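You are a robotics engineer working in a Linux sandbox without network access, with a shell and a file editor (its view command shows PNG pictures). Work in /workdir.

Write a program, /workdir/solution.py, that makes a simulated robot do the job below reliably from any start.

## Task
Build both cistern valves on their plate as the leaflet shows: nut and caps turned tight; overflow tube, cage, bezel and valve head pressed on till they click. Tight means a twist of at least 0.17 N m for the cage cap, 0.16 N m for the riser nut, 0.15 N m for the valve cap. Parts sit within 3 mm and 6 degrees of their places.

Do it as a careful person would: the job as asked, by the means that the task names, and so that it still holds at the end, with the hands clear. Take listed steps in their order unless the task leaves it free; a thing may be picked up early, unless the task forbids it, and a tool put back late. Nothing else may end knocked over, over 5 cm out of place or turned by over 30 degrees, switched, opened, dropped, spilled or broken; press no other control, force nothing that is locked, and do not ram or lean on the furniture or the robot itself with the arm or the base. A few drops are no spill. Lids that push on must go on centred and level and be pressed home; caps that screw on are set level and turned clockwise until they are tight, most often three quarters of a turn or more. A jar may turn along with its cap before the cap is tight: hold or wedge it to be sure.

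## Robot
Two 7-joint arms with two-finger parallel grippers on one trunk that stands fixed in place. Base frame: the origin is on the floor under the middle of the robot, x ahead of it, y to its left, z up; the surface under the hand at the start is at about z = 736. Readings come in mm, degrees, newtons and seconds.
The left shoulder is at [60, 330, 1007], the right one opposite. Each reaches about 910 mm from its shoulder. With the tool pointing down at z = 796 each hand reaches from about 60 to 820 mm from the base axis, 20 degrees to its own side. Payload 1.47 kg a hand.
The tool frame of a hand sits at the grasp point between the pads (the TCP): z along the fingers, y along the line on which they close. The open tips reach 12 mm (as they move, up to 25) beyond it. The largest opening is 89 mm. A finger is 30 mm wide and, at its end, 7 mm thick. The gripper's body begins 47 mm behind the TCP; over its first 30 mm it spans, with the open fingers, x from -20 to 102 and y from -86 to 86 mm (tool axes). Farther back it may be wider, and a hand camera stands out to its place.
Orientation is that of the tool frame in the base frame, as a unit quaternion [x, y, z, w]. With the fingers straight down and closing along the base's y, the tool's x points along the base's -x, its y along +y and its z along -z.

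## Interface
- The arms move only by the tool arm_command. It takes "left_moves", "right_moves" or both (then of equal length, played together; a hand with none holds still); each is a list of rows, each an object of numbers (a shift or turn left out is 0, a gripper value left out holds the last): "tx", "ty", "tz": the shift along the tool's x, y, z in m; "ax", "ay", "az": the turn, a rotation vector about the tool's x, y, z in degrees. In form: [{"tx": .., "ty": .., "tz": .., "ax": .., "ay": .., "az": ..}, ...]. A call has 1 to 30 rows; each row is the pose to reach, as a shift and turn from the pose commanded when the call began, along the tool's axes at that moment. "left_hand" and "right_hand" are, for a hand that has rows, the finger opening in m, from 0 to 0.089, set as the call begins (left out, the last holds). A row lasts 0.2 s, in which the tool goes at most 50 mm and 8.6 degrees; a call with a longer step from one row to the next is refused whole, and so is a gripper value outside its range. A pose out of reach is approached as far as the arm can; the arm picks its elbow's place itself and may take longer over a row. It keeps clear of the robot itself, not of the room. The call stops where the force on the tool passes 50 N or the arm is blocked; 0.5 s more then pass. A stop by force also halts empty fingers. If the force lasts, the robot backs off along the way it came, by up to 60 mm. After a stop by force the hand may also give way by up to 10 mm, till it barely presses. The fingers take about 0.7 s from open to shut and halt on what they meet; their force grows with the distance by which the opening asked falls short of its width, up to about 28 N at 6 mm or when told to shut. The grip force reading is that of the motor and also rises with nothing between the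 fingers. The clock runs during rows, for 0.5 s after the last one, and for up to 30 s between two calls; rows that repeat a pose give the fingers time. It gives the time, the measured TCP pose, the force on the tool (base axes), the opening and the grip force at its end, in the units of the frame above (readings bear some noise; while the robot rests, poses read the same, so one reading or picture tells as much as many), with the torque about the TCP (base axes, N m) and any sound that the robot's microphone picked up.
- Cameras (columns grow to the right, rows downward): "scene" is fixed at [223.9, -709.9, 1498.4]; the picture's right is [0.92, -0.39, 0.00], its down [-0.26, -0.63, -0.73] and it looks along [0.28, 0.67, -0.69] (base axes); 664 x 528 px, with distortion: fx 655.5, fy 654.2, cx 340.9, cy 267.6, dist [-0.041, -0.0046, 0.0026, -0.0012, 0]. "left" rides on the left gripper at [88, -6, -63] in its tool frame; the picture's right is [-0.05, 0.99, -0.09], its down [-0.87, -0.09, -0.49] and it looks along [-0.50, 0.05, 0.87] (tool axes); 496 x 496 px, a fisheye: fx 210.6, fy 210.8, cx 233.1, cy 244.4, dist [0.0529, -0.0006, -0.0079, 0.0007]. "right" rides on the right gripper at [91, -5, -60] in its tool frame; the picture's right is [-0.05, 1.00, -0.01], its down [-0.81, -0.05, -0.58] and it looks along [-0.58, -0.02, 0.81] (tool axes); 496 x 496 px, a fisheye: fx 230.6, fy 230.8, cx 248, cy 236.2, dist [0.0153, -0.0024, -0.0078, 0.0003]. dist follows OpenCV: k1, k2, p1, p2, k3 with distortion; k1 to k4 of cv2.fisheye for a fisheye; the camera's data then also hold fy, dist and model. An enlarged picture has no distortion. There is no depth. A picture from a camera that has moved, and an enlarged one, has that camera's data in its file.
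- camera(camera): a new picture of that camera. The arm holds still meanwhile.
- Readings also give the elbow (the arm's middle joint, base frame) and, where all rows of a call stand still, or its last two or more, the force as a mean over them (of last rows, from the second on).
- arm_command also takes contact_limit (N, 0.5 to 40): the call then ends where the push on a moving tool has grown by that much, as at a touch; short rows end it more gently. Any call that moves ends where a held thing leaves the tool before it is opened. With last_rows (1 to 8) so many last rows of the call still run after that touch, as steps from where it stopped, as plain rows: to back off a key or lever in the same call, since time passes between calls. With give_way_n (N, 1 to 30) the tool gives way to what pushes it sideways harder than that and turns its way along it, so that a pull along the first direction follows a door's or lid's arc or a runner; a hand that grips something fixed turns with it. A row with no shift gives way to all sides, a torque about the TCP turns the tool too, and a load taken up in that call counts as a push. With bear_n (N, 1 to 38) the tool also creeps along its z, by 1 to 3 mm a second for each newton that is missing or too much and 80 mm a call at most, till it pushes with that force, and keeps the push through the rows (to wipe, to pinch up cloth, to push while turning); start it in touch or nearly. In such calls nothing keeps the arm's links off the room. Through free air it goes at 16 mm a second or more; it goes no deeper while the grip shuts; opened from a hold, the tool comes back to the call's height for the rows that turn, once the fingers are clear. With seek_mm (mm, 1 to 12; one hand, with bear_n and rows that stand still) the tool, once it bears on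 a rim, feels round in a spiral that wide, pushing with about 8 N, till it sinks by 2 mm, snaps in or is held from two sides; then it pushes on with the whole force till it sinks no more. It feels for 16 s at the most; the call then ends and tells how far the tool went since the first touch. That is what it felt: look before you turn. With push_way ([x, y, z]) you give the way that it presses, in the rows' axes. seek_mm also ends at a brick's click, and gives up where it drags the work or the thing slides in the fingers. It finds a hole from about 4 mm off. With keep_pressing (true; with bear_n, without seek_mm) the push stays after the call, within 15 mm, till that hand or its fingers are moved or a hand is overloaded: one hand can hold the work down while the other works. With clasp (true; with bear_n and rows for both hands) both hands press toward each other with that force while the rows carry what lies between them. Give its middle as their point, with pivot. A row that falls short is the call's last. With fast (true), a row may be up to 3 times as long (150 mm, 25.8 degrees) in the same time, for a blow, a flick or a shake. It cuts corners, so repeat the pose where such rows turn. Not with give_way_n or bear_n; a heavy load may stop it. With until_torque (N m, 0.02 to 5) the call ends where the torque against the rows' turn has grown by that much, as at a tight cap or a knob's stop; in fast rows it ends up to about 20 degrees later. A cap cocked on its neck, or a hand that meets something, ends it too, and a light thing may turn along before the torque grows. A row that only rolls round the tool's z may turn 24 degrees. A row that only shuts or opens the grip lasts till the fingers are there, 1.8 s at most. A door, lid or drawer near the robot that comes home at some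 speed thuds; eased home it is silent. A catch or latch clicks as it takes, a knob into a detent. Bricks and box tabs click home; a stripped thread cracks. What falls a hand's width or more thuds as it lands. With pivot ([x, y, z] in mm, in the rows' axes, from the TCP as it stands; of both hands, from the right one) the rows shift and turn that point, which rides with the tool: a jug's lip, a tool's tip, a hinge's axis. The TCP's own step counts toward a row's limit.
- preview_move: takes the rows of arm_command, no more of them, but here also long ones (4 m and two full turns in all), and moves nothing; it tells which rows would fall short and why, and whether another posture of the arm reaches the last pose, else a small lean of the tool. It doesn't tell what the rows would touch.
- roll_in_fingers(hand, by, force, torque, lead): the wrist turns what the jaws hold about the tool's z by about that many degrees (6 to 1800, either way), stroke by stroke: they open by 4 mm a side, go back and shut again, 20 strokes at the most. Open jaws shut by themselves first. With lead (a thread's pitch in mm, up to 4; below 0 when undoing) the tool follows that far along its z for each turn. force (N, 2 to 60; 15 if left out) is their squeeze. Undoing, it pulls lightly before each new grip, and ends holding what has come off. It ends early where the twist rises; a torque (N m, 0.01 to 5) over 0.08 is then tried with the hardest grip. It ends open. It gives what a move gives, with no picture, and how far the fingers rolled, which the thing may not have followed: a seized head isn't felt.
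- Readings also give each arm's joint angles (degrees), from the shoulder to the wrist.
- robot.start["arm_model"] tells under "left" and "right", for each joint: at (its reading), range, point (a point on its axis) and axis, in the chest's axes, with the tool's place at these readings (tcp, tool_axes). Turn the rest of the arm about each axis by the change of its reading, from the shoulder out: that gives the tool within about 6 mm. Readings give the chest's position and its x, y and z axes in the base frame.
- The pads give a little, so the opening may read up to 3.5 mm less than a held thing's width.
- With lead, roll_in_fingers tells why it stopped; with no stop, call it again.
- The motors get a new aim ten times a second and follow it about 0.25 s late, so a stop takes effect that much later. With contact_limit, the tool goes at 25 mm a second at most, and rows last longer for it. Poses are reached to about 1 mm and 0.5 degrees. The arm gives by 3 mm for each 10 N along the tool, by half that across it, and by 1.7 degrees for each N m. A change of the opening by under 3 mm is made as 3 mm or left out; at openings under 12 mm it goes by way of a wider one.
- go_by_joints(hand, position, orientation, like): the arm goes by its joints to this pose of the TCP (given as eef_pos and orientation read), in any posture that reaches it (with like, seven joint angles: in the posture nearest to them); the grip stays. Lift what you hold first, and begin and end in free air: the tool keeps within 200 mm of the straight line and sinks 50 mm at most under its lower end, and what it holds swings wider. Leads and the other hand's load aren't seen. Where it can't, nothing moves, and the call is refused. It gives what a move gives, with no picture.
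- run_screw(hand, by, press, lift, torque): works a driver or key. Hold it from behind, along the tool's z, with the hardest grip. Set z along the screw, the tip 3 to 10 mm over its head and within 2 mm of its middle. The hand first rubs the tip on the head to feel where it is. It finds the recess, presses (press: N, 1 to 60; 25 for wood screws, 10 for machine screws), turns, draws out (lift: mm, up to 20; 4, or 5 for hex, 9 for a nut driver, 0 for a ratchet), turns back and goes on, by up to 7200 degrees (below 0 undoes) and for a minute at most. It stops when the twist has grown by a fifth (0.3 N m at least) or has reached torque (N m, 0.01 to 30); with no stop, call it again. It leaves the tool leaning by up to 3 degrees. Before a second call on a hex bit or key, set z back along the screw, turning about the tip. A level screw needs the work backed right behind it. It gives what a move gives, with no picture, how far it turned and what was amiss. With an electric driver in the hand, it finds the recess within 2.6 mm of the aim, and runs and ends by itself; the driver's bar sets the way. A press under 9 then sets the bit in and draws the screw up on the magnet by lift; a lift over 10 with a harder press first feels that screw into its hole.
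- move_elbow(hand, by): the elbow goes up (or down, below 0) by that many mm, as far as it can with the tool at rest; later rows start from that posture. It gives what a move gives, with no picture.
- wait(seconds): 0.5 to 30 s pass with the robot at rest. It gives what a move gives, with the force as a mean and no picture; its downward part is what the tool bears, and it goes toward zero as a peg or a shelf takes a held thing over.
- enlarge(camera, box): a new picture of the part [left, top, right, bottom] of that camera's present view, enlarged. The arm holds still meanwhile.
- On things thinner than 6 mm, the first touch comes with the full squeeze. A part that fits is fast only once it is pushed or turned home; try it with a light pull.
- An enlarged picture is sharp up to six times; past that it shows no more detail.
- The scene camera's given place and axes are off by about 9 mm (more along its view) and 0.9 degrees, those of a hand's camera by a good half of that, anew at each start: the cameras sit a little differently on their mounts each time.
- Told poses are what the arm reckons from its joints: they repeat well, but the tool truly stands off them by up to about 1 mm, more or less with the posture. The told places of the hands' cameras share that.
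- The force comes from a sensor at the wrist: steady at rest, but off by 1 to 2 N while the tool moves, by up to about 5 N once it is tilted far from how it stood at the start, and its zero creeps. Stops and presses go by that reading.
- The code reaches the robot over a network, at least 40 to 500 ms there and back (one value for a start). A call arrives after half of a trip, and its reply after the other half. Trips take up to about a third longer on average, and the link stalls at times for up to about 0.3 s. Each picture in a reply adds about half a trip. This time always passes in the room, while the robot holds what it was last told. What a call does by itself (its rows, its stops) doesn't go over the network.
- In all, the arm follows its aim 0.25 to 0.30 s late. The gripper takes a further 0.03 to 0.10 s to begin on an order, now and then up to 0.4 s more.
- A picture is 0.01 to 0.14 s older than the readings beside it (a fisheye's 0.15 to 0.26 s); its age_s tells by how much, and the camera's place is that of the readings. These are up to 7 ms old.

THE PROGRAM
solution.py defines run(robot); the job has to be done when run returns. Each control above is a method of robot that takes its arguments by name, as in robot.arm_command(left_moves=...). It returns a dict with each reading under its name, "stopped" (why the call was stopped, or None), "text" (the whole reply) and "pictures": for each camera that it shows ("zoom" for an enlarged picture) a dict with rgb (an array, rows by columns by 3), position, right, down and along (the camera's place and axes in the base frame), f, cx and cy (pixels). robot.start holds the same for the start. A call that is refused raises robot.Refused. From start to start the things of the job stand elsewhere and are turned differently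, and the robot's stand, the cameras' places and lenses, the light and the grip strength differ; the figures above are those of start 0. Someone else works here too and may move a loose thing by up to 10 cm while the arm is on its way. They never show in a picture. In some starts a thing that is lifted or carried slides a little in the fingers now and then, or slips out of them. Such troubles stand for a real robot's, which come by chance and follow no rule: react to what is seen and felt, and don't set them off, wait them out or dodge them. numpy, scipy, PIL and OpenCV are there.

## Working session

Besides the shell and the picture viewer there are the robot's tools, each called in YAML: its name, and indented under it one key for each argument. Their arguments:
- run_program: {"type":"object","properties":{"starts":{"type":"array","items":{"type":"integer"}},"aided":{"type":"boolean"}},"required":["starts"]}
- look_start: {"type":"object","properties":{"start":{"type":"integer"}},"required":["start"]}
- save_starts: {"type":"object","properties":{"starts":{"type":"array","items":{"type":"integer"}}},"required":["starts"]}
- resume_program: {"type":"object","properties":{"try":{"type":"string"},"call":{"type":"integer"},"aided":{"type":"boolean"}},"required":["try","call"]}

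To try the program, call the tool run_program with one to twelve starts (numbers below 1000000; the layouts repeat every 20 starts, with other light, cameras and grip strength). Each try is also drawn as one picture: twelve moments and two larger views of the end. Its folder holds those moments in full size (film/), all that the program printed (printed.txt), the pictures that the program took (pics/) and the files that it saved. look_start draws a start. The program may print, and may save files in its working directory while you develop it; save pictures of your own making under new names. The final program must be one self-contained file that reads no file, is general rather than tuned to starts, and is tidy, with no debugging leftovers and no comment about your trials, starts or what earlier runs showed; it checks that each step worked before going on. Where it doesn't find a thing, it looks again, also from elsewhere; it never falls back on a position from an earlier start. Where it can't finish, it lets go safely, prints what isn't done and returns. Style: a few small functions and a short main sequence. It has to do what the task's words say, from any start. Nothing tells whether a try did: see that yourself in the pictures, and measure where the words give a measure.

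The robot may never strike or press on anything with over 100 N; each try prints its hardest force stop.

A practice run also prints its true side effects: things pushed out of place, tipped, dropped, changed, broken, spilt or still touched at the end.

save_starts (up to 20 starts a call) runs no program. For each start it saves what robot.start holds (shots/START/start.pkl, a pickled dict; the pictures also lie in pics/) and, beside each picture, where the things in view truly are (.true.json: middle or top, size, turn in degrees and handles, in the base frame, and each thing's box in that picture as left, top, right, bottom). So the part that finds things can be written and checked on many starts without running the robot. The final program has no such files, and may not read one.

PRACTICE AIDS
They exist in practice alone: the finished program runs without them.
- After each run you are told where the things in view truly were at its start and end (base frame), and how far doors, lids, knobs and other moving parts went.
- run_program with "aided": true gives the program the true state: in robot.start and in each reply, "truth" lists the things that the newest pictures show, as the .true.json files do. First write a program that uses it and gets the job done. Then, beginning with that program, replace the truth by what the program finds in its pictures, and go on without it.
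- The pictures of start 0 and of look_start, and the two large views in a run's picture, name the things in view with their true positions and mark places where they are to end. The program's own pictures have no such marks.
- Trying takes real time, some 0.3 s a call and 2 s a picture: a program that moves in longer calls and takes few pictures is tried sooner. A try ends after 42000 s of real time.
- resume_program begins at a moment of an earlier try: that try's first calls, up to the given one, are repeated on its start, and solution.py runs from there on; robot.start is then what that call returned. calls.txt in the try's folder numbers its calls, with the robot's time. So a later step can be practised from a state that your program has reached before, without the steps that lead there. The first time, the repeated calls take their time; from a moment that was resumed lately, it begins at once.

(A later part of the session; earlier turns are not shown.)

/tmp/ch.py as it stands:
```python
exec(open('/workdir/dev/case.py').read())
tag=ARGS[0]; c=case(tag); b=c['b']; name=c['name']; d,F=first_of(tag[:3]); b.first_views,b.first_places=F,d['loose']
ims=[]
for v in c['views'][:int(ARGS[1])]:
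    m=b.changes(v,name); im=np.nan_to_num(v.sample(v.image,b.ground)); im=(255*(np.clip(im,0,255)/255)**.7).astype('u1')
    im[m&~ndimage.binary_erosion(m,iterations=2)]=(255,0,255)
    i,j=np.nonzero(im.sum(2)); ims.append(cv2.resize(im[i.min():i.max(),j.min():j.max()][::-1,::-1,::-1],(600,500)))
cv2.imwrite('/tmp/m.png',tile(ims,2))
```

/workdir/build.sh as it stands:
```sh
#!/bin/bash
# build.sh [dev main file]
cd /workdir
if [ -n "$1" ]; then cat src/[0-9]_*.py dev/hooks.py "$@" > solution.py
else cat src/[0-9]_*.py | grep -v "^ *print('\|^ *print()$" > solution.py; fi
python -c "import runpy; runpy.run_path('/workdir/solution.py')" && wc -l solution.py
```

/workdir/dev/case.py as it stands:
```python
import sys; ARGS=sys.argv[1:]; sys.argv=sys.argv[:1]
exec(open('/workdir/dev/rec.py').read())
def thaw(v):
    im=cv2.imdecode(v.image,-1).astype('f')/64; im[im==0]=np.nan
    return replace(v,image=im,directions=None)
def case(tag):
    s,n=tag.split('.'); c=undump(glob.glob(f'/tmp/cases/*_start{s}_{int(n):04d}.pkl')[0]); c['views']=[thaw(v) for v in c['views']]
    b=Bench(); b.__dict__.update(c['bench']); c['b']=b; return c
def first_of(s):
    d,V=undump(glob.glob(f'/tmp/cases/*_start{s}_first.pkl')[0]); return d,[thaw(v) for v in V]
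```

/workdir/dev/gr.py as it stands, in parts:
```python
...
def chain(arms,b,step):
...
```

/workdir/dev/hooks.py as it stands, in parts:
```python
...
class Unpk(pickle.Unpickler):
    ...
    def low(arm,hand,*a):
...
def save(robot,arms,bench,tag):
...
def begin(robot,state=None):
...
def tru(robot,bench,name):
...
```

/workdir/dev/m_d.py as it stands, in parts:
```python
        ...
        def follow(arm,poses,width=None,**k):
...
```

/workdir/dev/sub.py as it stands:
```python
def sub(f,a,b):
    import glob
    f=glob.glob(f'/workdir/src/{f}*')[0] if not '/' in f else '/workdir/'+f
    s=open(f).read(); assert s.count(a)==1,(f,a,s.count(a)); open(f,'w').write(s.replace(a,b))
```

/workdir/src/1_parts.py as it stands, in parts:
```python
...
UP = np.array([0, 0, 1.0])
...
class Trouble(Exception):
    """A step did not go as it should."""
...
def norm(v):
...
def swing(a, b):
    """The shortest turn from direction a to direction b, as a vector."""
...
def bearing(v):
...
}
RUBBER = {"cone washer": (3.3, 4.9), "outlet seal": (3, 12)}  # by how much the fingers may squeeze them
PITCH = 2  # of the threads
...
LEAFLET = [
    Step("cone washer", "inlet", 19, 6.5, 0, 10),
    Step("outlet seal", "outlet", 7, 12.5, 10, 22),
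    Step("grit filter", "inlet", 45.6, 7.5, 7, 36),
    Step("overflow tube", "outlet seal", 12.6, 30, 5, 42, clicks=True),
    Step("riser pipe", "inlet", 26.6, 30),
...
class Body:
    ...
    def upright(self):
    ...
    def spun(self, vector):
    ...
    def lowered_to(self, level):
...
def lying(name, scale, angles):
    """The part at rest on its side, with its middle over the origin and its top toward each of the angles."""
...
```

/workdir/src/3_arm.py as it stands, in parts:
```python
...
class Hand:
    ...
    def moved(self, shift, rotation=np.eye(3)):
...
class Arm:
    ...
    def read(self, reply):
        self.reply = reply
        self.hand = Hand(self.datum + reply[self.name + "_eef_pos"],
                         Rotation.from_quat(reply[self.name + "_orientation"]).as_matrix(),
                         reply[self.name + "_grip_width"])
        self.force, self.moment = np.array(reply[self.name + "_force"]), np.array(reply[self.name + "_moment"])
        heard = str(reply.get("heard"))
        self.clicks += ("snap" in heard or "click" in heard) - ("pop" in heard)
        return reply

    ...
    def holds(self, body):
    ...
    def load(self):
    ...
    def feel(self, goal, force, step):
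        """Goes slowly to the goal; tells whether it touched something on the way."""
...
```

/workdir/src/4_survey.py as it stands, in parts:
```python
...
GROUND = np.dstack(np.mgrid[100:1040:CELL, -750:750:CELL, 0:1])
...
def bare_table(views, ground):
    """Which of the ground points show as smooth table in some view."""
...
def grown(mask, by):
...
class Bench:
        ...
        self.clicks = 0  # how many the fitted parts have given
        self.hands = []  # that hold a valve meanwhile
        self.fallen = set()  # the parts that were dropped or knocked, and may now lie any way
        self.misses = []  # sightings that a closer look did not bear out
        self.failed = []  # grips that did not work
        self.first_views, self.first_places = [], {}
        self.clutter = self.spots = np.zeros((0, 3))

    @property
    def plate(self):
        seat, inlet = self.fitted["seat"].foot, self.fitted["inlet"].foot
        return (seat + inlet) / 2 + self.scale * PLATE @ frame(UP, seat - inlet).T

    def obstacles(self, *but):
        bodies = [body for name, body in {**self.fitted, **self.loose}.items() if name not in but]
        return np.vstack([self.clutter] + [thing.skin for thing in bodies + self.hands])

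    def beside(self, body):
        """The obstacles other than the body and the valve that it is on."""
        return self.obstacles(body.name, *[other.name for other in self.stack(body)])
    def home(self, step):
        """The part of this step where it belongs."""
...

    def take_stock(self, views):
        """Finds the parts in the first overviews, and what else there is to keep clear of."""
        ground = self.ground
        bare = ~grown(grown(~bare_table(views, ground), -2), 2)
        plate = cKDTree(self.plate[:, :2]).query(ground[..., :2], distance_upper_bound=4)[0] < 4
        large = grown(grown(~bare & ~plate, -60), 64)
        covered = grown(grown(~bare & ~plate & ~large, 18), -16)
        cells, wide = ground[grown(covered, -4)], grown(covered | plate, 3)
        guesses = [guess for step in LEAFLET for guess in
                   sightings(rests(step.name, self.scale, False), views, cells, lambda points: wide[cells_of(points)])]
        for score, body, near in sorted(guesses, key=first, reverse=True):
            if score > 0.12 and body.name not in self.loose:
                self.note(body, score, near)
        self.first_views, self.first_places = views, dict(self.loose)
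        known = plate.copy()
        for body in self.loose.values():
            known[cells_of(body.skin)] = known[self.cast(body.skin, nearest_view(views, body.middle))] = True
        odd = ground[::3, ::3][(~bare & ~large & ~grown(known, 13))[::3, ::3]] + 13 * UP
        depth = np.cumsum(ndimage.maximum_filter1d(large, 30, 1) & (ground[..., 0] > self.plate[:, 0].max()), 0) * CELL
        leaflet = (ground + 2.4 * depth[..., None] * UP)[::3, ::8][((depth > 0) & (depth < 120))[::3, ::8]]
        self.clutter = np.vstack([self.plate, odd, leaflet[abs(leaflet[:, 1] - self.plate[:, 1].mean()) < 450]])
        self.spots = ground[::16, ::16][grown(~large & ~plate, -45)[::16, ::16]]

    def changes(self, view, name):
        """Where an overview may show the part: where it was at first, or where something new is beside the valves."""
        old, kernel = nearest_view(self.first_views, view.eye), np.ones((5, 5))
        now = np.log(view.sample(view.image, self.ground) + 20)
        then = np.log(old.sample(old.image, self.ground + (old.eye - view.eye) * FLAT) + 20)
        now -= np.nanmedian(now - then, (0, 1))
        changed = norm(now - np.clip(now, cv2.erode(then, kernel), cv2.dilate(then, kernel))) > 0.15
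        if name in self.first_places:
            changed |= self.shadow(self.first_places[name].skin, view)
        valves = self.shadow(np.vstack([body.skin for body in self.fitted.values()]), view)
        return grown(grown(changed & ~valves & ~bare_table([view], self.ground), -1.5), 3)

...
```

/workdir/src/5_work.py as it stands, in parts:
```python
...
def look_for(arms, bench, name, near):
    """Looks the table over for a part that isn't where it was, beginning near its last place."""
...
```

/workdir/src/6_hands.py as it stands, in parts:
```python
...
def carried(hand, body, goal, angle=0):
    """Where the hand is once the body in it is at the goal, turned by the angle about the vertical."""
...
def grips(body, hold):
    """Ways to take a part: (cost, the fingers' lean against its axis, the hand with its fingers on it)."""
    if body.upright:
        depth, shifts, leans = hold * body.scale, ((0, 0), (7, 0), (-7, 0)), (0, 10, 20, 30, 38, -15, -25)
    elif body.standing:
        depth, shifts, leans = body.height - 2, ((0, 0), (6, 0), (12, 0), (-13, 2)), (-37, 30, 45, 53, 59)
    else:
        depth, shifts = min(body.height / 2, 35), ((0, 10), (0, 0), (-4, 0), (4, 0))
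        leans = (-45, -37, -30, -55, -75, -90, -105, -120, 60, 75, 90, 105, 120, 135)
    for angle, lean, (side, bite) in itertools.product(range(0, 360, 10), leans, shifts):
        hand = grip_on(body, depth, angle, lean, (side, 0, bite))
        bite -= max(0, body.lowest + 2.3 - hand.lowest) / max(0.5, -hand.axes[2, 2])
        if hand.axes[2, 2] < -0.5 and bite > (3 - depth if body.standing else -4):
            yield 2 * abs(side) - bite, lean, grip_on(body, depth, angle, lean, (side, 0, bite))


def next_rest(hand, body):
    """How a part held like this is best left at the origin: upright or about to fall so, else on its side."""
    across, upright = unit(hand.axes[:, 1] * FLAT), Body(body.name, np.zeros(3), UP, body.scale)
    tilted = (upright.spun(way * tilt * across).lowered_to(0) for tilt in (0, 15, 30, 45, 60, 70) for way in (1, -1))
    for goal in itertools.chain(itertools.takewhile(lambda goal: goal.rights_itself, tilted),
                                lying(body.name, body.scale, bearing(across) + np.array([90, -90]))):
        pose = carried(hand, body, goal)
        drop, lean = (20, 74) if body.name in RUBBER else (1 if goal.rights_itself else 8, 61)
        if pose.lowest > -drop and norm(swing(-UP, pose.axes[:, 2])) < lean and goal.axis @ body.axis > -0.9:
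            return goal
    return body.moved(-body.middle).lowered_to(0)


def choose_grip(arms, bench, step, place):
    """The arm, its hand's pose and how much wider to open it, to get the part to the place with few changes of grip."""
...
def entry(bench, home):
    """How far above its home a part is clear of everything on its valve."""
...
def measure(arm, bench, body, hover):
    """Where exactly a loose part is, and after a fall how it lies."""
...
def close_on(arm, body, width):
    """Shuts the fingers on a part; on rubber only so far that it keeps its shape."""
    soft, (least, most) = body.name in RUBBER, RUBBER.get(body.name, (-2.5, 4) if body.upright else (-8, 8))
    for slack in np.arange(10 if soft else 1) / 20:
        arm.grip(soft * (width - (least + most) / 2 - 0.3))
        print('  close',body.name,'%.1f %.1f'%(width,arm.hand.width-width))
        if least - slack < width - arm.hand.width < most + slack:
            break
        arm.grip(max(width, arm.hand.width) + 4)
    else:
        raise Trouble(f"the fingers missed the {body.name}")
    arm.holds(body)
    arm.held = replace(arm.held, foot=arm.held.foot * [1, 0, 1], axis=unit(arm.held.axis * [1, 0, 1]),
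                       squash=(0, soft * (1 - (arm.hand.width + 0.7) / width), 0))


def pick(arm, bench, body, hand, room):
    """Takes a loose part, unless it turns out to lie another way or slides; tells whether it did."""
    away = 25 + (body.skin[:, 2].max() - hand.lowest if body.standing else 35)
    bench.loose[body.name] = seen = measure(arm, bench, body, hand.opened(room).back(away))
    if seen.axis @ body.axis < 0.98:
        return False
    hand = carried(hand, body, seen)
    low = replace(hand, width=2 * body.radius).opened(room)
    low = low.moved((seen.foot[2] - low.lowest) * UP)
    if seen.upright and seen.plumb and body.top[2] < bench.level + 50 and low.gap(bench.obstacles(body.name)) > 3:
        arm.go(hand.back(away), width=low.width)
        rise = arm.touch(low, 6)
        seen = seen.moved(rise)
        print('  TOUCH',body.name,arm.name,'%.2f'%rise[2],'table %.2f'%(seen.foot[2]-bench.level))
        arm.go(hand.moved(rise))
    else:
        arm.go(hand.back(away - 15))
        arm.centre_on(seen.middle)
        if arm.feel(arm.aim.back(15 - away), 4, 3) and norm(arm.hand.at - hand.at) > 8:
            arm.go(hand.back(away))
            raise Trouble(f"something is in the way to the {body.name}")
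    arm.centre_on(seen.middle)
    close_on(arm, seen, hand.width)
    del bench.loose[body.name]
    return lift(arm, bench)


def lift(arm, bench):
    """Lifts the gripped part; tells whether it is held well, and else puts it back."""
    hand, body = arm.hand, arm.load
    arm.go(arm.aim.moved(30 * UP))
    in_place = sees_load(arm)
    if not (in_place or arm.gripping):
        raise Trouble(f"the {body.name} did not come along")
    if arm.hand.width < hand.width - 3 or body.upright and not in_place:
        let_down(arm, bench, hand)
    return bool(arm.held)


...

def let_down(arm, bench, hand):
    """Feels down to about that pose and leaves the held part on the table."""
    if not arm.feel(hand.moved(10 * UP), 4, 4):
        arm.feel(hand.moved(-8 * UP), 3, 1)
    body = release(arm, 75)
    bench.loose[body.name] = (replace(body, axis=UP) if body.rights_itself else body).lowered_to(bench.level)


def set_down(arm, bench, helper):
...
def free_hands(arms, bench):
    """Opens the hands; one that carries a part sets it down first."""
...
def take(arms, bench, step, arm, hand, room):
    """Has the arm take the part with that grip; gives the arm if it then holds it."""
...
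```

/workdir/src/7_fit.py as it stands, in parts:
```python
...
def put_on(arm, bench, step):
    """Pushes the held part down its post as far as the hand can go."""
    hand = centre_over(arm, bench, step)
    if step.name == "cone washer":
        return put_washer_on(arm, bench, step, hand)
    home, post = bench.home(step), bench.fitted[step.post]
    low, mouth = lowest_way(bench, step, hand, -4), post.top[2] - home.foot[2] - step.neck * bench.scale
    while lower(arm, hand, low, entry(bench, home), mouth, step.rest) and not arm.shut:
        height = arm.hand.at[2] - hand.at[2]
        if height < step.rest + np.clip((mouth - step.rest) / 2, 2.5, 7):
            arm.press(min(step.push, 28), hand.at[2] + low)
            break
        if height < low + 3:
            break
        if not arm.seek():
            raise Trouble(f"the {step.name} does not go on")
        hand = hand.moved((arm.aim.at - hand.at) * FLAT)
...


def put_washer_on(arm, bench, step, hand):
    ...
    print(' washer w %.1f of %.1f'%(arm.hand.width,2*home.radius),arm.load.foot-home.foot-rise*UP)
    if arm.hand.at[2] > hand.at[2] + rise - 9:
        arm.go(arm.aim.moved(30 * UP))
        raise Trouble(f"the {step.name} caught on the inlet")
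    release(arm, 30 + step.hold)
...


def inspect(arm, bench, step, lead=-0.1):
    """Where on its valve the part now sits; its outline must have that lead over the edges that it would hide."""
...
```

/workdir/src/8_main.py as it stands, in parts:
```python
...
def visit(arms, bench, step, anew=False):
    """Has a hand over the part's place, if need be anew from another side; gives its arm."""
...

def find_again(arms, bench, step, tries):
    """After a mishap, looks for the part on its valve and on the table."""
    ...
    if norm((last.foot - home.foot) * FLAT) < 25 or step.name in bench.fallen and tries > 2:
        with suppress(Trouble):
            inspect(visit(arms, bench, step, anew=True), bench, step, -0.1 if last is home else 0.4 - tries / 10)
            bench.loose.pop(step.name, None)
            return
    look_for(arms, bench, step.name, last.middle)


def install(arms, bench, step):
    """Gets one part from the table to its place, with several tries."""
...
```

View /tmp/m.png

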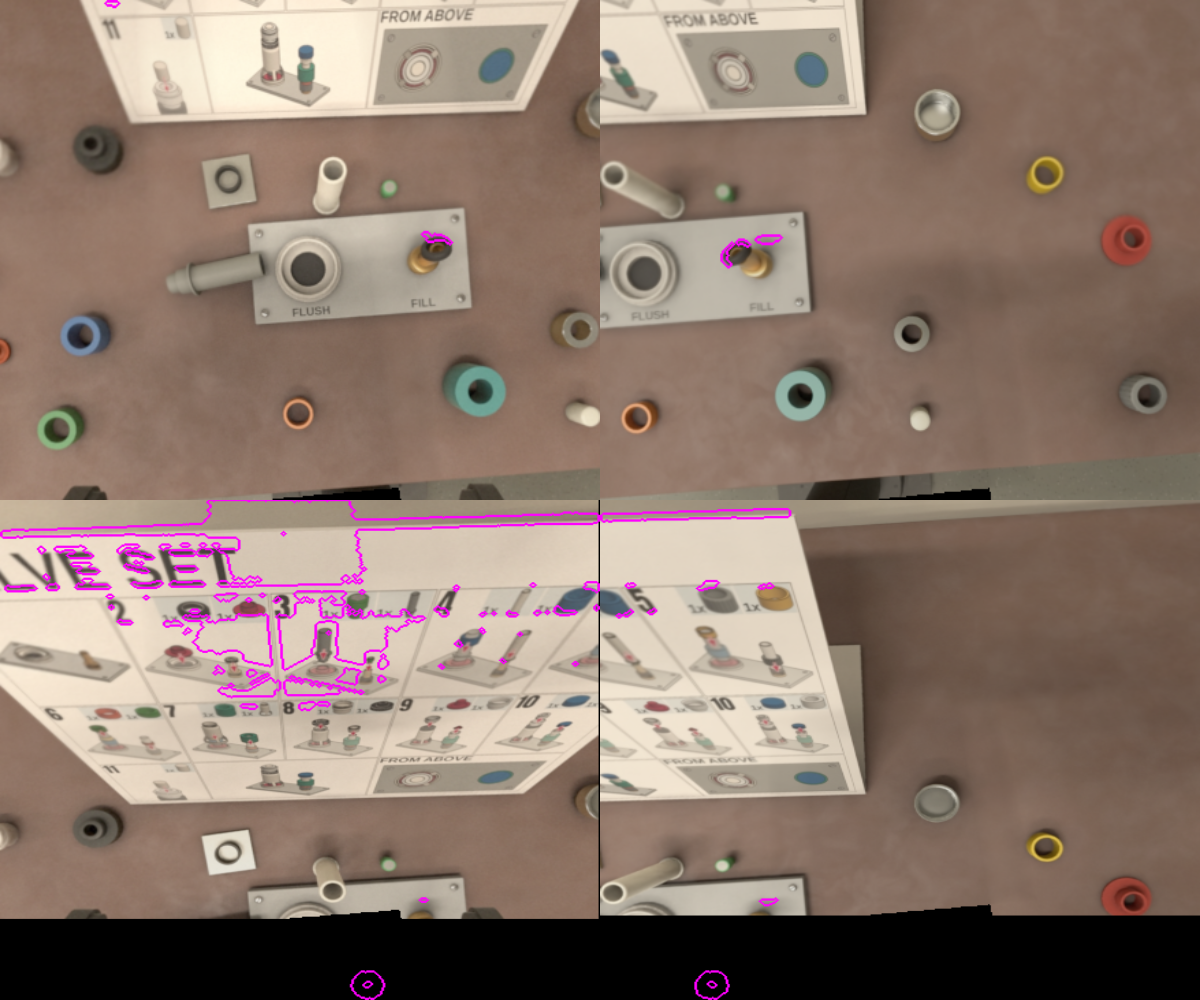

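```bash
cd /workdir; cp -r src dev/src_091; python - <<'E'
exec(open('/workdir/dev/sub.py').read())
# leaflet mask
sub('4_','''    def take_stock(self, views):
        """Finds the parts in the first overviews, and what else there is to keep clear of."""
        ground = self.ground
        bare = ~grown(grown(~bare_table(views, ground), -2), 2)
        plate = cKDTree(self.plate[:, :2]).query(ground[..., :2], distance_upper_bound=4)[0] < 4
        large = grown(grown(~bare & ~plate, -60), 64)
        covered''','''    def areas(self, views):
        """Where the views show bare table, the plate, and large things such as the leaflet and the floor."""
        bare = ~grown(grown(~bare_table(views, self.ground), -2), 2)
        plate = cKDTree(self.plate[:, :2]).query(GROUND[..., :2], distance_upper_bound=4)[0] < 4
        return bare, plate, grown(grown(~bare & ~plate, -60), 64)

    def take_stock(self, views):
        """Finds the parts in the first overviews, and what else there is to keep clear of."""
        ground, (bare, plate, large) = self.ground, self.areas(views)
        covered''')
sub('4_','''        now -= np.nanmedian(now - then, (0, 1))
        changed = norm(now - np.clip(now, cv2.erode(then, kernel), cv2.dilate(then, kernel))) > 0.15
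''','''        now, then = now - np.nanmedian(now - then, (0, 1)), np.nan_to_num(then)
        changed = norm(now - np.clip(now, cv2.erode(then, kernel), cv2.dilate(then, kernel))) > 0.15
        changed &= ~grown(self.areas([old])[2], -12)
''')
# grips
sub('6_','''    if body.upright:
        depth, shifts, leans = hold * body.scale, ((0, 0), (7, 0), (-7, 0)), (0, 10, 20, 30, 38, -15, -25)
    elif body.standing:
        depth, shifts, leans = body.height - 2, ((0, 0), (6, 0), (12, 0), (-13, 2)), (-37, 30, 45, 53, 59)
    else:
        depth, shifts = min(body.height / 2, 35), ((0, 10), (0, 0), (-4, 0), (4, 0))
        leans = (-45, -37, -30, -55, -75, -90, -105, -120, 60, 75, 90, 105, 120, 135)
    for angle, lean, (side, bite) in itertools.product(range(0, 360, 10), leans, shifts):
''','''    if body.upright:
        depths, shifts, leans = [hold * body.scale], ((0, 0), (7, 0), (-7, 0)), (0, 10, 20, 30, 38, -15, -25)
    elif body.standing and body.name == WASHER:
        depths, shifts, leans = [hold * body.scale], [(7, 0)], [0]
    elif body.standing:
        depths, shifts, leans = [body.height - 2], ((0, 0), (6, 0), (12, 0), (-13, 2)), (-37, 30, 45, 53, 59)
    else:
        depths, shifts = [35, body.height - 20] if body.long else [body.height / 2], ((0, 10), (0, 0), (-4, 0), (4, 0))
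        leans = (-45, -37, -30, -55, -75, -90, -105, -120, 60, 75, 90, 105, 120, 135)
    for depth, angle, lean, (side, bite) in itertools.product(depths, range(0, 360, 10), leans, shifts):
''')
sub('6_','''            yield 2 * abs(side) - bite, lean,''','''            yield 2 * abs(side) - bite + 3 * (depth - depths[0]), lean,''')
sub('6_','''    tilted = (upright.spun(way * tilt * across).lowered_to(0) for tilt in (0, 15, 30, 45, 60, 70) for way in (1, -1))
    for goal in itertools.chain(itertools.takewhile(lambda goal: goal.rights_itself, tilted),
                                lying(body.name, body.scale, bearing(across) + np.array([90, -90]))):
        pose = carried(hand, body, goal)
        drop, lean = (20, 74) if body.name in RUBBER else (1 if goal.rights_itself else 8, 61)
''','''    tilts = (0, 15, 30, 45, 60, 70, 90, 105, 125)
    tilted = (upright.spun(way * tilt * across).lowered_to(0) for tilt in tilts for way in (1, -1))
    for goal in itertools.chain(itertools.takewhile(lambda goal: goal.rights_itself or goal.name == WASHER, tilted),
                                lying(body.name, body.scale, bearing(across) + np.array([90, -90]))):
        pose = carried(hand, body, goal)
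        drop, lean = {"outlet seal": (20, 74), WASHER: (0, 61)}.get(body.name, (1 if goal.rights_itself else 8, 61))
''')
sub('6_','''def let_down(arm, bench, hand):
    """Feels down to about that pose and leaves the held part on the table."""
    if not arm.feel(hand.moved(10 * UP), 4, 4):
        arm.feel(hand.moved(-8 * UP), 3, 1)
''','''def roll_upright(arm, bench):
    """Rolls the lightly held part on its rim along the table, so that it turns over between the fingers."""
    body = arm.load
    stages = [body.spun(angle).moved(np.cross(np.radians(angle), body.radius * UP)).lowered_to(bench.level - 2)
              for angle in np.linspace(0, 0.85 * swing(body.axis, UP), 18)]
    arm.follow([arm.hand.moved(stage.middle - body.middle) for stage in stages], contact_limit=8)
    arm.holds(stages[-1])


def let_down(arm, bench, hand):
    """Feels down to about that pose and leaves the held part on the table."""
    if not arm.feel(hand.moved(10 * UP), 4, 4):
        if arm.load.name == WASHER and not arm.load.upright:
            roll_upright(arm, bench)
        else:
            arm.feel(hand.moved(-8 * UP), 3, 1)
''')
sub('6_','''    low = low.moved((seen.foot[2] - low.lowest) * UP)
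    if seen.upright and seen.plumb and body.top''','''    low = low.moved((seen.lowest - low.lowest) * UP)
    if (seen.upright or seen.name == WASHER) and seen.plumb and body.top''')
sub('1_','''RUBBER = {"cone washer": (3.3, 4.9),''','''WASHER = "cone washer"
RUBBER = {WASHER: (3.4, 4.6),''')
sub('7_','''    if step.name == "cone washer":''','''    if step.name == WASHER:''')
sub('7_','''    if arm.hand.at[2] > hand.at[2] + rise - 9:
''','''    if arm.hand.at[2] > hand.at[2] + rise - 9 or arm.hand.width < 2 * home.radius - 2.5:  # once on, it parts the fingers
''')
sub('7_','''caught on the inlet")''','''did not go on cleanly")''')
sub('8_','''        with suppress(Trouble):
            inspect(visit(arms, bench, step, anew=True), bench, step, -0.1 if last is home else 0.4 - tries / 10)
            bench.loose.pop(step.name, None)
            return
''','''        with suppress(Trouble):
            inspect(visit(arms, bench, step, anew=True), bench, step, -0.1 if last is home else 0.4 - tries / 10)
            bench.loose.pop(step.name, None)
            return
        with suppress(Trouble):
            return find_cocked(visit(arms, bench, step), bench, home)
''')
sub('8_','''def find_again(arms, bench, step, tries):''','''def find_cocked(arm, bench, home):
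    """Lists the part as loose if it hangs askew on top of its valve."""
    bench.fallen.add(home.name)
    seen = measure(arm, bench, home.moved(entry(bench, home) * UP), arm.aim)
    if seen.axis[2] > 0.96:
        raise Trouble(f"the {home.name} is not on top of its valve")
    bench.loose[home.name] = seen


def find_again(arms, bench, step, tries):''')
E
cat > dev/m_w.py <<'E'
STATE='/workdir/runs/091_start139/state125.pkl'
def run(robot):
    try:
        robot,arms,bench=begin(robot,STATE); robot.n=194
        for a in arms: a.aim=a.hand
        step=LEAFLET[0]; del bench.loose[step.name]
        install(arms,bench,step)
        tru(robot,bench,step.name)
    except Exception:
        traceback.print_exc(file=sys.stdout)
    print(' '*4000)
E
./build.sh dev/m_w.py; python /tmp/ch.py 139.205 4
```

```text
1931 solution.py
```

resume_program:
  try: "091_start139"
  call: 194
  aided: true

```text
start 139: the program ran to its end; ended at 487 s after 125 calls; force stops 0; side effects: none; picture: runs/092_start139/film.png
truly, at the start (base frame, mm): outlet seal middle [519.0, -384.0, 756.0], turned 39.0 degrees; half flush float middle [410.0, 368.0, 760.0], turned -173.0 degrees; float spacer middle [587.0, -292.0, 756.0], turned 140.0 degrees; full flush float middle [311.0, 397.0, 756.0], turned -23.0 degrees; ring button middle [417.0, -150.0, 759.0], turned 87.0 degrees; centre button middle [327.0, -159.0, 760.0], turned 0.0 degrees; cone washer middle [403.0, 69.0, 752.0], turned 158.0 degrees; grit filter middle [566.0, 48.0, 758.0], turned 110.0 degrees; riser pipe middle [557.0, 113.0, 791.0], turned -151.0 degrees; float stop middle [327.0, 143.0, 754.0], turned 4.0 degrees; fill float middle [356.0, -38.0, 767.0], turned 137.0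 degrees; diaphragm middle [393.0, 470.0, 755.0], turned 66.0 degrees; overflow tube middle [474.0, 229.0, 768.0], turned 103.0 degrees; valve cage middle [291.0, 533.0, 780.0], turned -157.0 degrees; cage cap middle [610.0, 358.0, 759.0], turned 164.0 degrees; button bezel middle [645.0, -175.0, 762.0], turned -41.0 degrees
truly, at the end (base frame, mm): outlet seal middle [519.0, -384.0, 756.0], turned 39.0 degrees; half flush float middle [410.0, 368.0, 760.0], turned -173.0 degrees; float spacer middle [587.0, -292.0, 756.0], turned 140.0 degrees; full flush float middle [311.0, 397.0, 756.0], turned -23.0 degrees; ring button middle [417.0, -150.0, 759.0], turned 87.0 degrees; centre button middle [327.0, -159.0, 760.0], turned 0.0 degrees; cone washer middle [489.0, 13.0, 779.0], turned 97.0 degrees; grit filter middle [566.0, 48.0, 758.0], turned 110.0 degrees; riser pipe middle [557.0, 113.0, 791.0], turned -151.0 degrees; float stop middle [327.0, 143.0, 754.0], turned 4.0 degrees; fill float middle [356.0, -38.0, 767.0], turned 137.0 degrees; diaphragm middle [393.0, 470.0, 755.0], turned 66.0 degrees; overflow tube middle [474.0, 229.0, 768.0], turned 103.0 degrees; valve cage middle [291.0, 533.0, 780.0], turned -157.0 degrees; cage cap middle [610.0, 358.0, 759.0], turned 164.0 degrees; button bezel middle [645.0, -175.0, 762.0], turned -41.0 degrees
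```

```bash
cd /workdir; grep -v "fit loc" runs/092_start139/printed.txt | cut -c1-220 | head -50
```

```text
  fit [195] 0.57 inlet [488.96  12.35 750.71] ax[ 0. -0.] s0.961
 after 0.34 col 4.8 [-0.21 -0.16 -0.92] left cone washer hid 0.57
At the cone washer: the cone washer is not on its valve.
  fit [198] 0.30 inlet [489.54  12.72 751.17] ax[ 0. -0.] s0.961
 after 0.59 col 4.2 [ 0.33 -0.14 -4.84] left cone washer hid 0.30
  measure cone washer left 0.81 col 0.9 [-0.58  0.24 -4.82]
 grip left [494.21  15.69 828.14] [  -2.45    4.73 -113.55] w 27.7 22 cone washer
  measure cone washer left 0.83 col 0.3 [-0.15  0.07  0.13]
  #213 341s arm_ l {'left_hand': 0.0234} 1 [495.0, 15.5, 836.2] F [-0.4, 0.9, 1.9] M [-0.04, 0.03, -0.01] w 26.9 7.6  
  close cone washer 27.7 -0.8
  #214 342s arm_ l {'left_hand': 0.0317} 1 [495.0, 15.5, 835.3] F [0.5, 0.3, 0.1] M [-0.03, 0.07, -0.01] w 32.0 0.0  
  #215 344s arm_ l {'left_hand': 0.0234} 1 [495.1, 15.6, 836.1] F [0.0, 1.0, 2.5] M [-0.04, 0.09, -0.01] w 26.4 8.1  
  close cone washer 27.7 -1.3
  #216 345s arm_ l {'left_hand': 0.0317} 1 [494.1, 15.1, 835.3] F [0.5, 0.0, 0.0] M [-0.01, 0.07, -0.01] w 31.6 0.1  
  #217 346s arm_ l {'left_hand': 0.0234} 1 [495.3, 15.3, 837.6] F [0.6, 0.7, 3.4] M [0.01, 0.08, -0.01] w 24.8 5.2  
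  close cone washer 27.7 -2.9
  #218 347s arm_ l {'left_hand': 0.0317} 1 [494.4, 14.9, 835.5] F [0.3, 0.1, -0.5] M [-0.02, 0.05, -0.01] w 31.6 0.0  
  #219 348s arm_ l {'left_hand': 0.0234} 1 [494.4, 14.8, 835.6] F [2.3, -1.8, -0.2] M [-0.11, 0.05, 0.01] w 26.9 11.1  
  close cone washer 27.7 -0.8
  #220 350s arm_ l {'left_hand': 0.0317} 1 [494.1, 15.3, 835.2] F [0.5, 0.5, 0.1] M [-0.06, 0.06, 0.0] w 31.3 0.1  
  #221 351s arm_ l {'left_hand': 0.0234} 1 [494.4, 14.8, 835.6] F [1.0, -0.4, 0.1] M [-0.01, 0.09, -0.01] w 26.9 10.9  
  close cone washer 27.7 -0.8
  #222 352s arm_ l {'left_hand': 0.0317} 1 [494.3, 14.8, 835.5] F [0.8, 0.0, -0.2] M [0.0, 0.12, -0.01] w 31.3 0.0  
  #223 353s arm_ l {'left_hand': 0.0234} 1 [494.3, 14.9, 835.6] F [1.9, -1.8, -0.1] M [-0.07, 0.07, 0.0] w 26.9 10.7  
  close cone washer 27.7 -0.8
  #224 355s arm_ l {'left_hand': 0.0317} 1 [494.4, 15.3, 835.4] F [0.4, 0.4, -0.3] M [-0.08, 0.07, 0.0] w 31.3 0.0  
  #225 356s arm_ l {'left_hand': 0.0234} 1 [494.6, 15.1, 835.6] F [0.8, -0.6, -0.1] M [-0.05, 0.03, 0.0] w 26.9 9.0  
  close cone washer 27.7 -0.8
  #226 357s arm_ l {'left_hand': 0.0317} 1 [494.6, 15.0, 835.6] F [0.0, 0.3, -0.2] M [-0.05, 0.02, 0.0] w 31.3 0.1  
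  #227 358s arm_ l {'left_hand': 0.0234} 1 [494.6, 15.0, 835.7] F [1.6, -2.1, -0.2] M [-0.07, -0.02, 0.01] w 26.9 11.3  
  close cone washer 27.7 -0.8
  #228 359s arm_ l {'left_hand': 0.0317} 1 [494.4, 15.6, 835.2] F [0.2, 0.3, -0.2] M [-0.05, 0.03, -0.01] w 31.3 0.1  
  #229 361s arm_ l {'left_hand': 0.0234} 1 [494.7, 15.1, 835.5] F [1.3, -1.3, -0.1] M [-0.05, 0.02, 0.0] w 26.9 9.1  
  close cone washer 27.7 -0.8
  #230 362s arm_ l {'left_hand': 0.0317} 1 [494.5, 15.7, 835.0] F [0.3, 0.3, 0.1] M [-0.05, 0.05, -0.01] w 31.6 0.0  
  #231 363s arm_ l {'left_hand': 0.0234} 1 [494.8, 15.2, 835.3] F [0.6, -0.3, 0.0] M [-0.06, 0.03, 0.0] w 26.9 10.6  
  close cone washer 27.7 -0.8
  #232 364s arm_ l {'left_hand': 0.0317} 1 [494.7, 15.3, 835.2] F [0.3, 0.3, 0.0] M [-0.04, 0.05, -0.01] w 31.3 0.0  
At the cone washer: the fingers missed the cone washer.
  fit [235] 0.28 inlet [489.61  12.87 751.16] ax[ 0. -0.] s0.961
 after 0.51 col 5.1 [ 0.01 -0.49 -4.54] left cone washer hid 0.28
  measure cone washer left 0.83 col 0.1 [ 0.36  0.01 -4.55]
 grip left [502.83  17.35 825.39] [-9.81 28.74 54.45] w 27.7 22 cone washer
  measure cone washer left 0.85 col 0.4 [-0.06 -0.12  0.17]
  #250 402s arm_ l {'left_hand': 0.0234} 1 [503.0, 18.1, 834.2] F [2.3, 0.7, 2.5] M [-0.02, 0.15, -0.03] w 25.7 4.6  
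  close cone washer 27.7 -2.0
  #251 404s arm_ l {'left_hand': 0.0317} 1 [502.6, 18.0, 832.5] F [1.1, 0.0, 0.1] M [0.01, 0.14, -0.03] w 32.0 0.1  
  #252 405s arm_ l {'left_hand': 0.0234} 1 [502.9, 18.2, 833.4] F [1.3, 0.8, 2.5] M [-0.01, 0.15, -0.03] w 24.8 4.6  
  close cone washer 27.7 -2.9
  #253 406s arm_ l {'left_hand': 0.0317} 1 [501.9, 18.0, 832.6] F [1.1, 0.0, 0.2] M [0.0, 0.13, -0.03] w 31.6 0.0  
```

View /tmp/m.png

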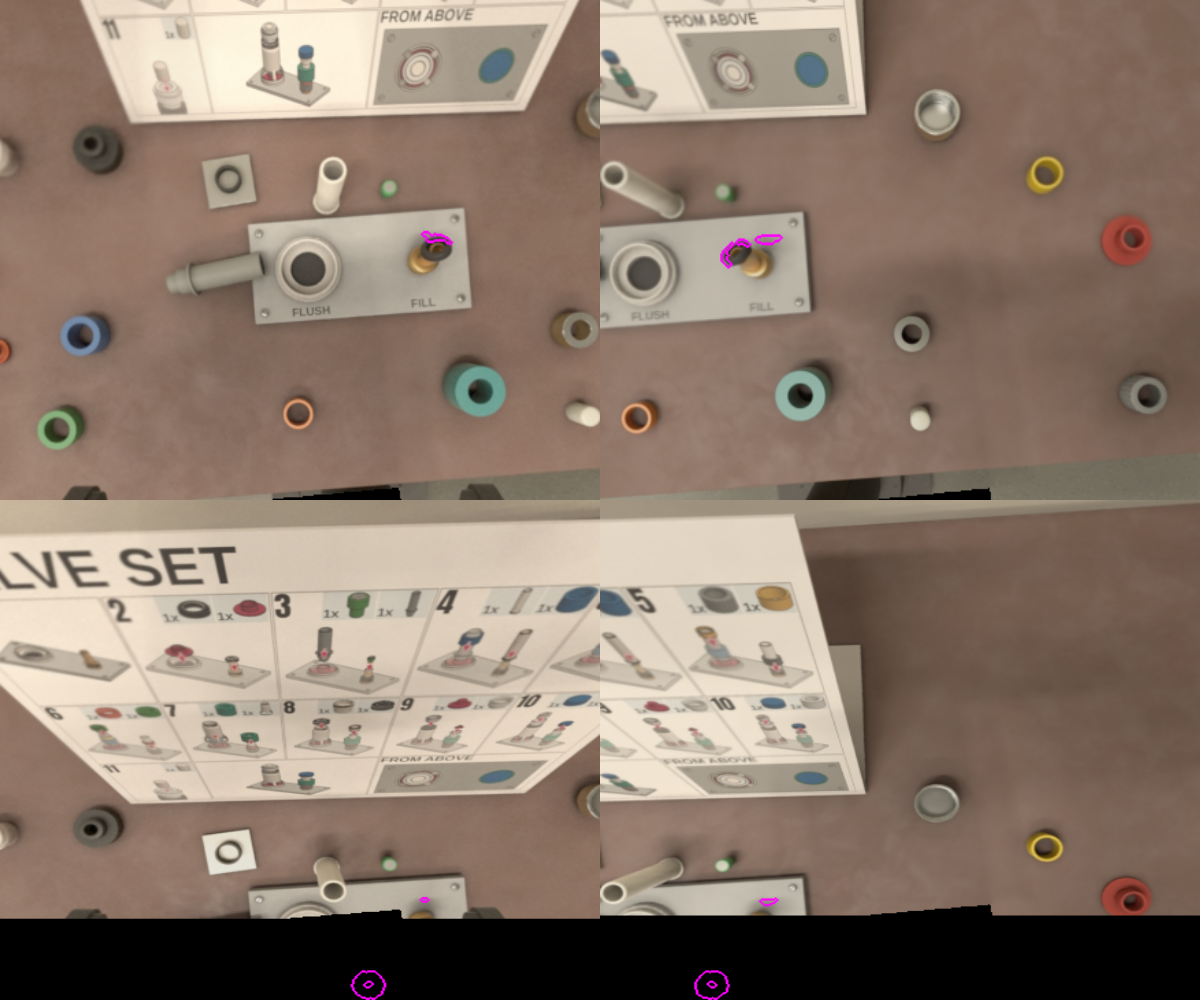

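```bash
cd /workdir; grep -v "fit loc" runs/092_start139/printed.txt | cut -c1-200 | sed -n '51,100p' | grep -v "'left_hand'"; grep -n "TESTDROP" -A8 runs/091_start140/printed.txt | head -12 | cut -c1-150
```

```text
  close cone washer 27.7 -2.0
  close cone washer 27.7 -2.5
  close cone washer 27.7 -2.0
  close cone washer 27.7 -2.5
  close cone washer 27.7 -4.1
  LOAD cone washer left 0.24 [ 0.1  -0.02 -6.95]
  held [ 0.    0.   28.81] [-0.41  0.  ] [([-0.3, 0.7, 22.9], 26)] q [32.4, 36.4, -8.8, 84.2, 26.5, 83.3, 35.3]
At the cone washer: the cone washer did not come along.
  LOAD cone washer left 0.22 [ 0.06 -0.01 -6.99]
  held [ 0.    0.   28.81] [-0.41  0.  ] [([-0.3, 0.7, 22.9], 26)] q [32.4, 36.4, -8.8, 84.2, 26.5, 83.3, 35.3]
  fit [268] 0.18 inlet [489.54  12.97 751.21] ax[ 0. -0.] s0.961
 after 0.41 col 0.3 [ 0.19  0.28 30.74] left cone washer hid 0.18
 TRUE cone washer [491.0, 13.0, 811.0] yaw 92.0 tilt 26 levels [53.01 74.86]
  fit [269] 0.21 inlet [489.6   12.99 751.25] ax[ 0. -0.] s0.961
 after 0.41 col 0.2 [ 0.17 -0.01 29.87] left cone washer hid 0.21
 TRUE cone washer [491.0, 13.0, 811.0] yaw 92.0 tilt 26 levels [53.01 74.86]
  lower #277 [-33.87   0.   -29.87] 2.4<0.1> 2.0<0.1>1(1) 0.9<0.2>1(1) 0.5<0.3>0(1) 0.4<0.3>2(1) 0.1<0.4>4(2) end [-0.39 -0.14]
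  press #285 [ 14.   797.68] 31.3:6(-0,-0) 29.9:10(-1,-1) 29.0:9(0,-1) 28.6:11(-1,-1) 28.1:14(-2,-1) 27.4:15(-1,-1) 26.9:18(-3,-1) 27.4:2(1,-1) drift [-2.1  0.4]
  #286 447s arm_ l {'contact_limit': 8} 3 [487.3, 12.9, 838.0] F [0.0, 0.7, -0.2] M [-0.05, 0.0, -0.01] w 21.9 0.2 stopped in row 3 (left hand): the held thing left the tool; the commanded p 
  fit [290] 0.22 inlet [489.74  12.9  751.13] ax[ 0. -0.] s0.961
 after 0.50 col 0.2 [-0.1  -0.01 29.18] left cone washer hid 0.22
 TRUE cone washer [490.0, 13.0, 809.0] yaw 92.0 tilt 16 levels [53.01 70.7 ]
  lower #308 [-33.18   0.   -29.18] 2.3<0.7> 1.3<0.7> 0.6<0.5> -0.3<0.7> -1.3<0.3>0(1) -1.6<0.2>2(1) -3.3<0.4> -3.9<0.1> -26.8<0.6>-1(0) -27.6<0.3> -28.7<0.4> -29.8<0.7> -30.3<0.5> -30.3<0.5>2(1) -30.
  #314 481s arm_ l {} 5 [487.8, 13.3, 807.3] F [0.9, 0.4, 0.3] M [-0.09, 0.03, -0.01] w 21.9 0.0 stopped in row 5 (left hand): the held thing left the tool; the commanded p 
  press #315 [ 14.   797.68] 100.0:6(-0,-0) 99.9:9(-0,-0) 99.8:13(-2,-0) 99.8:15(-2,0) 99.7:18(-2,-0) 0.2:-0(1,-0) drift [-1.9  0.1]
  fit [319] 0.30 inlet [488.94  13.02 751.34] ax[ 0. -0.] s0.961
 after 0.71 col 0.3 [-1.27 -0.25 -1.32] left cone washer hid 0.30
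 TRUE cone washer [489.0, 13.0, 779.0] yaw 97.0 tilt 0 levels [27.   34.28]
 TRUE cone washer [489.0, 13.0, 779.0] yaw 97.0 tilt 0 levels [27.   34.28]
                                                                                                                                                                                                        
40:  TESTDROP cone washer [448.67 -93.56 842.  ] ax[-0.    0.16] s0.961 height 102
41-  #145 209s arm_ r {'right_hand': 0.0382} 2 [441.6, -84.8, 865.0] F [-0.3, 0.0, -0.4] M [0.0, -0.05, 0.0] w 37.8 0.2  {'heard': 'thud'}
42-At the cone washer: the right arm, on its way, test drop.
43-  fit loc [147] 0.03 cone washer [442.37 -84.78 841.71] ax[0.06 0.16] s0.961 [ 0.03 -0.03  0.01]
44-  LOAD cone washer right 0.03 [ 0.04 -0.01  0.01]
45-  held [-0.22  0.08 27.59] [ 0.38 -0.16] [([-28.7, 19.3, 105.3], 180)] q [63.6, 5.7, -31.3, 129.2, 4.5, 45.9, -33.9]
46-find 2 cone washer [ 471.88 -105.2   748.54] ax[ 0. -0. -1.] s0.961
47- grip right [ 468.24 -100.86  772.41] [-28.34 -23.78 100.7 ] w 27.7 14 cone washer
48-  fit loc [174, 171] 0.83 cone washer [ 471.32 -104.37  748.52] ax[-0. -0. -1.] s0.961 [-0.57  0.83 -0.02]
--
245:  TESTDROP outlet seal [434.48  59.84 841.31] ax[-0.01 -0.2 ] s0.961 height 101
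246-  #448 807s arm_ l {'left_hand': 0.0339} 2 [462.1, 30.3, 866.8] F [0.2, -0.7, 0.1] M [0.1, 0.02, 0.0] w 33.5 0.1  {'heard': 'thud'}
```

```bash
cd /workdir; python - <<'E'
exec(open('/workdir/dev/sub.py').read())
sub('6_','''        if least - slack < width - arm.hand.width < most + slack:
''','''        if (-1 if soft and arm.squeeze > 7 else least - slack) < width - arm.hand.width < most + slack:
''')
sub('6_','''(1 - (arm.hand.width + 0.7) / width)''','''(1 - (min(arm.hand.width, width - least) + 0.7) / width)''')
sub('6_','''    if arm.hand.width < hand.width - 3 or body.upright and not in_place:''','''    if arm.hand.width < hand.width - 3 and body.name != WASHER or body.upright and not in_place:''')
sub('3_','''    @property
    def gripping(self):
        return not self.shut and self.reply[self.name + "_grip_force"] > 3
''','''    @property
    def gripping(self):
        return not self.shut and self.squeeze > 3
''')
sub('3_','''        heard = str(reply.get("heard"))
''','''        self.squeeze, heard = reply[self.name + "_grip_force"], str(reply.get("heard"))
''')
E
./build.sh dev/m_w.py
cat > dev/m_r.py <<'E'
# practice harness: turns the washer over and back, many times
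def run(robot):
    try:
        robot,arms,bench=begin(robot); robot.quiet=True
        step=LEAFLET[0]; save(robot,arms,bench,'roll'); bench.fallen.add(step.name)
        def T(arm):
            r=robot.camera(camera=arm.name)
            return next(((x['centre'],x.get('tilt')) for x in r['truth'] if x['name']==step.name),None)
        _r=roll_upright
        def ru(arm,bench):
            a=T(arm); _r(arm,bench); print('ROLL',a,T(arm),arm.load.middle,arm.hand.width,arm.squeeze,arm.force,arm.hand.lowest-bench.level)
        globals()['roll_upright']=ru
        for rep in range(8):
          try:
            if step.name not in bench.loose: look_for(arms,bench,step.name,last)
            last=bench.loose[step.name].middle
            arm=take(arms,bench,step,*choose_grip(arms,bench,step,bench.loose[step.name].top))
            if not arm: print('replan'); continue
            up=arm.load.upright
            if up: arm.holds(arm.load.reversed)
            set_down(arm,bench,arm); last=bench.loose[step.name].middle
            print('RES','to180' if up else 'to0',T(arm),last)
          except Trouble as t:
            print('At',t); free_hands(arms,bench); bench.loose.pop(step.name,None)
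    except Exception:
        traceback.print_exc(file=sys.stdout)
    print(' '*4000)
E
```

```text
1931 solution.py
```

resume_program:
  try: "091_start139"
  call: 194
  aided: true

```text
start 139: the program ran to its end; ended at 514 s after 125 calls; force stops 0; side effects: none; picture: runs/093_start139/film.png
truly, at the start (base frame, mm): outlet seal middle [519.0, -384.0, 756.0], turned 39.0 degrees; half flush float middle [410.0, 368.0, 760.0], turned -173.0 degrees; float spacer middle [587.0, -292.0, 756.0], turned 140.0 degrees; full flush float middle [311.0, 397.0, 756.0], turned -23.0 degrees; ring button middle [417.0, -150.0, 759.0], turned 87.0 degrees; centre button middle [327.0, -159.0, 760.0], turned 0.0 degrees; cone washer middle [403.0, 69.0, 752.0], turned 158.0 degrees; grit filter middle [566.0, 48.0, 758.0], turned 110.0 degrees; riser pipe middle [557.0, 113.0, 791.0], turned -151.0 degrees; float stop middle [327.0, 143.0, 754.0], turned 4.0 degrees; fill float middle [356.0, -38.0, 767.0], turned 137.0 degrees; diaphragm middle [393.0, 470.0, 755.0], turned 66.0 degrees; overflow tube middle [474.0, 229.0, 768.0], turned 103.0 degrees; valve cage middle [291.0, 533.0, 780.0], turned -157.0 degrees; cage cap middle [610.0, 358.0, 759.0], turned 164.0 degrees; button bezel middle [645.0, -175.0, 762.0], turned -41.0 degrees
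truly, at the end (base frame, mm): outlet seal middle [519.0, -384.0, 756.0], turned 39.0 degrees; half flush float middle [410.0, 368.0, 760.0], turned -173.0 degrees; float spacer middle [587.0, -292.0, 756.0], turned 140.0 degrees; full flush float middle [311.0, 397.0, 756.0], turned -23.0 degrees; ring button middle [417.0, -150.0, 759.0], turned 87.0 degrees; centre button middle [327.0, -159.0, 760.0], turned 0.0 degrees; cone washer middle [490.0, 14.0, 779.0], turned -166.0 degrees; grit filter middle [566.0, 48.0, 758.0], turned 110.0 degrees; riser pipe middle [557.0, 113.0, 791.0], turned -151.0 degrees; float stop middle [327.0, 143.0, 754.0], turned 4.0 degrees; fill float middle [356.0, -38.0, 767.0], turned 137.0 degrees; diaphragm middle [393.0, 470.0, 755.0], turned 66.0 degrees; overflow tube middle [474.0, 229.0, 768.0], turned 103.0 degrees; valve cage middle [291.0, 533.0, 780.0], turned -157.0 degrees; cage cap middle [610.0, 358.0, 759.0], turned 164.0 degrees; button bezel middle [645.0, -175.0, 762.0], turned -41.0 degrees
```

```bash
cd /workdir; grep -v "fit loc" runs/093_start139/printed.txt | cut -c1-180 | head -40; ./build.sh dev/m_r.py
```

```text
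  fit [195] 0.59 inlet [488.94  12.47 750.64] ax[ 0. -0.] s0.961
 after 0.38 col 5.2 [-0.14 -0.3  -0.86] left cone washer hid 0.59
At the cone washer: the cone washer is not on its valve.
  fit [198] 0.27 inlet [489.5   12.78 751.2 ] ax[ 0. -0.] s0.961
 after 0.58 col 4.0 [ 0.24 -0.39 -4.61] left cone washer hid 0.27
  measure cone washer left 0.81 col 0.8 [-0.59  0.12 -4.55]
 grip left [494.24  15.82 828.39] [  -2.62    5.01 -113.52] w 27.7 22 cone washer
  measure cone washer left 0.80 col 0.3 [-0.07  0.06  0.08]
  #213 344s arm_ l {'left_hand': 0.0234} 1 [495.5, 15.6, 838.4] F [-0.1, 1.3, 4.3] M [0.05, 0.16, -0.02] w 24.8 2.6  
  close cone washer 27.7 -2.9
  #214 345s arm_ l {'left_hand': 0.0317} 1 [495.6, 15.7, 838.1] F [0.2, 0.1, 0.1] M [-0.02, 0.03, -0.01] w 31.6 0.2  
  #215 347s arm_ l {'left_hand': 0.0234} 1 [495.7, 15.7, 839.2] F [0.4, 0.0, 1.0] M [0.05, 0.06, -0.02] w 24.0 5.1  
  close cone washer 27.7 -3.7
  LOAD cone washer left 0.28 [ 0.54  0.1  -3.11]
  held [ 2.85  0.   31.44] [-34.28   0.  ] [([-2.1, -1.1, 19.1], 40)] q [25.3, 21.5, 9.8, 106.0, 1.7, 56.1, -116.2]
At the cone washer: the cone washer did not come along.
  LOAD cone washer left 0.27 [ 0.16 -0.04 -3.98]
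  held [ 2.85  0.   31.44] [-34.28   0.  ] [([-2.1, -1.1, 19.1], 41)] q [25.3, 21.5, 9.8, 106.0, 1.7, 56.1, -116.2]
  fit [221] 0.47 inlet [489.47  12.54 751.02] ax[ 0. -0.] s0.961
 after 0.38 col 4.6 [-0.17 -0.11 -0.6 ] left cone washer hid 0.47
  measure cone washer left 0.80 col 0.2 [-0.51 -0.17 -4.69]
 grip left [500.01  13.51 825.95] [  3.28  20.2  -81.69] w 27.7 22 cone washer
  measure cone washer left 0.80 col 0.5 [-0.09 -0.14 -0.04]
  #240 394s arm_ l {'left_hand': 0.0234} 1 [500.3, 13.6, 833.2] F [1.1, -0.5, -0.1] M [0.05, 0.14, -0.01] w 27.5 11.5  
  close cone washer 27.7 -0.2
  LOAD cone washer left 0.59 [ 0.4  -0.33 -2.09]
  held [ 1.13 -0.29 29.24] [-28.6    0.22] [([-1.0, 0.0, -9.6], 37)] q [26.9, 35.5, 7.0, 83.6, 4.6, 80.1, -85.7]
 spot [587.21 596.07 772.53] [ -4.97  14.48 -17.36]
  #247 413s arm_ l {'contact_limit': 3} 19 [588.1, 596.3, 775.8] F [1.0, 0.0, 0.4] M [0.03, 0.12, -0.02] w 27.5 11.6 stopped in row 18 (left hand): the force on the tool changed by
 grip left [581.66 594.28 767.52] [0.   0.   3.13] w 27.7 22 cone washer
  measure cone washer left 0.84 col 0.4 [ 0.18  0.76 -0.67]
  #258 436s arm_ l {'contact_limit': 3} 11 [582.5, 594.5, 769.8] F [0.5, 0.3, 0.4] M [-0.06, 0.08, 0.0] w 50.0 0.1 stopped in row 8 (left hand): the force on the tool changed by as
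  press #260 [  2.   756.43] 62.7:4(-1,-0) 62.7:1(-0,-0) drift [0. 0.]
  TOUCH cone washer left 0.26 table -0.41
  #262 440s arm_ l {'left_hand': 0.0234} 1 [582.5, 594.5, 774.0] F [0.4, 0.4, 0.2] M [-0.06, 0.06, -0.02] w 24.0 2.0  
  close cone washer 27.7 -3.7
  LOAD cone washer left 0.81 [-0.39 -0.13 -0.13]
  held [-0.24 -0.37 26.99] [0.09 0.08] [([-0.3, -1.6, -7.7], 0)] q [-1.0, 37.3, -30.9, 98.4, 24.2, 51.0, -12.3]
  measure inlet left 0.74 [ 0.26 -0.27 -0.07]
  LOAD cone washer left 0.82 [ 0.19 -0.23  0.04]
1947 solution.py
```

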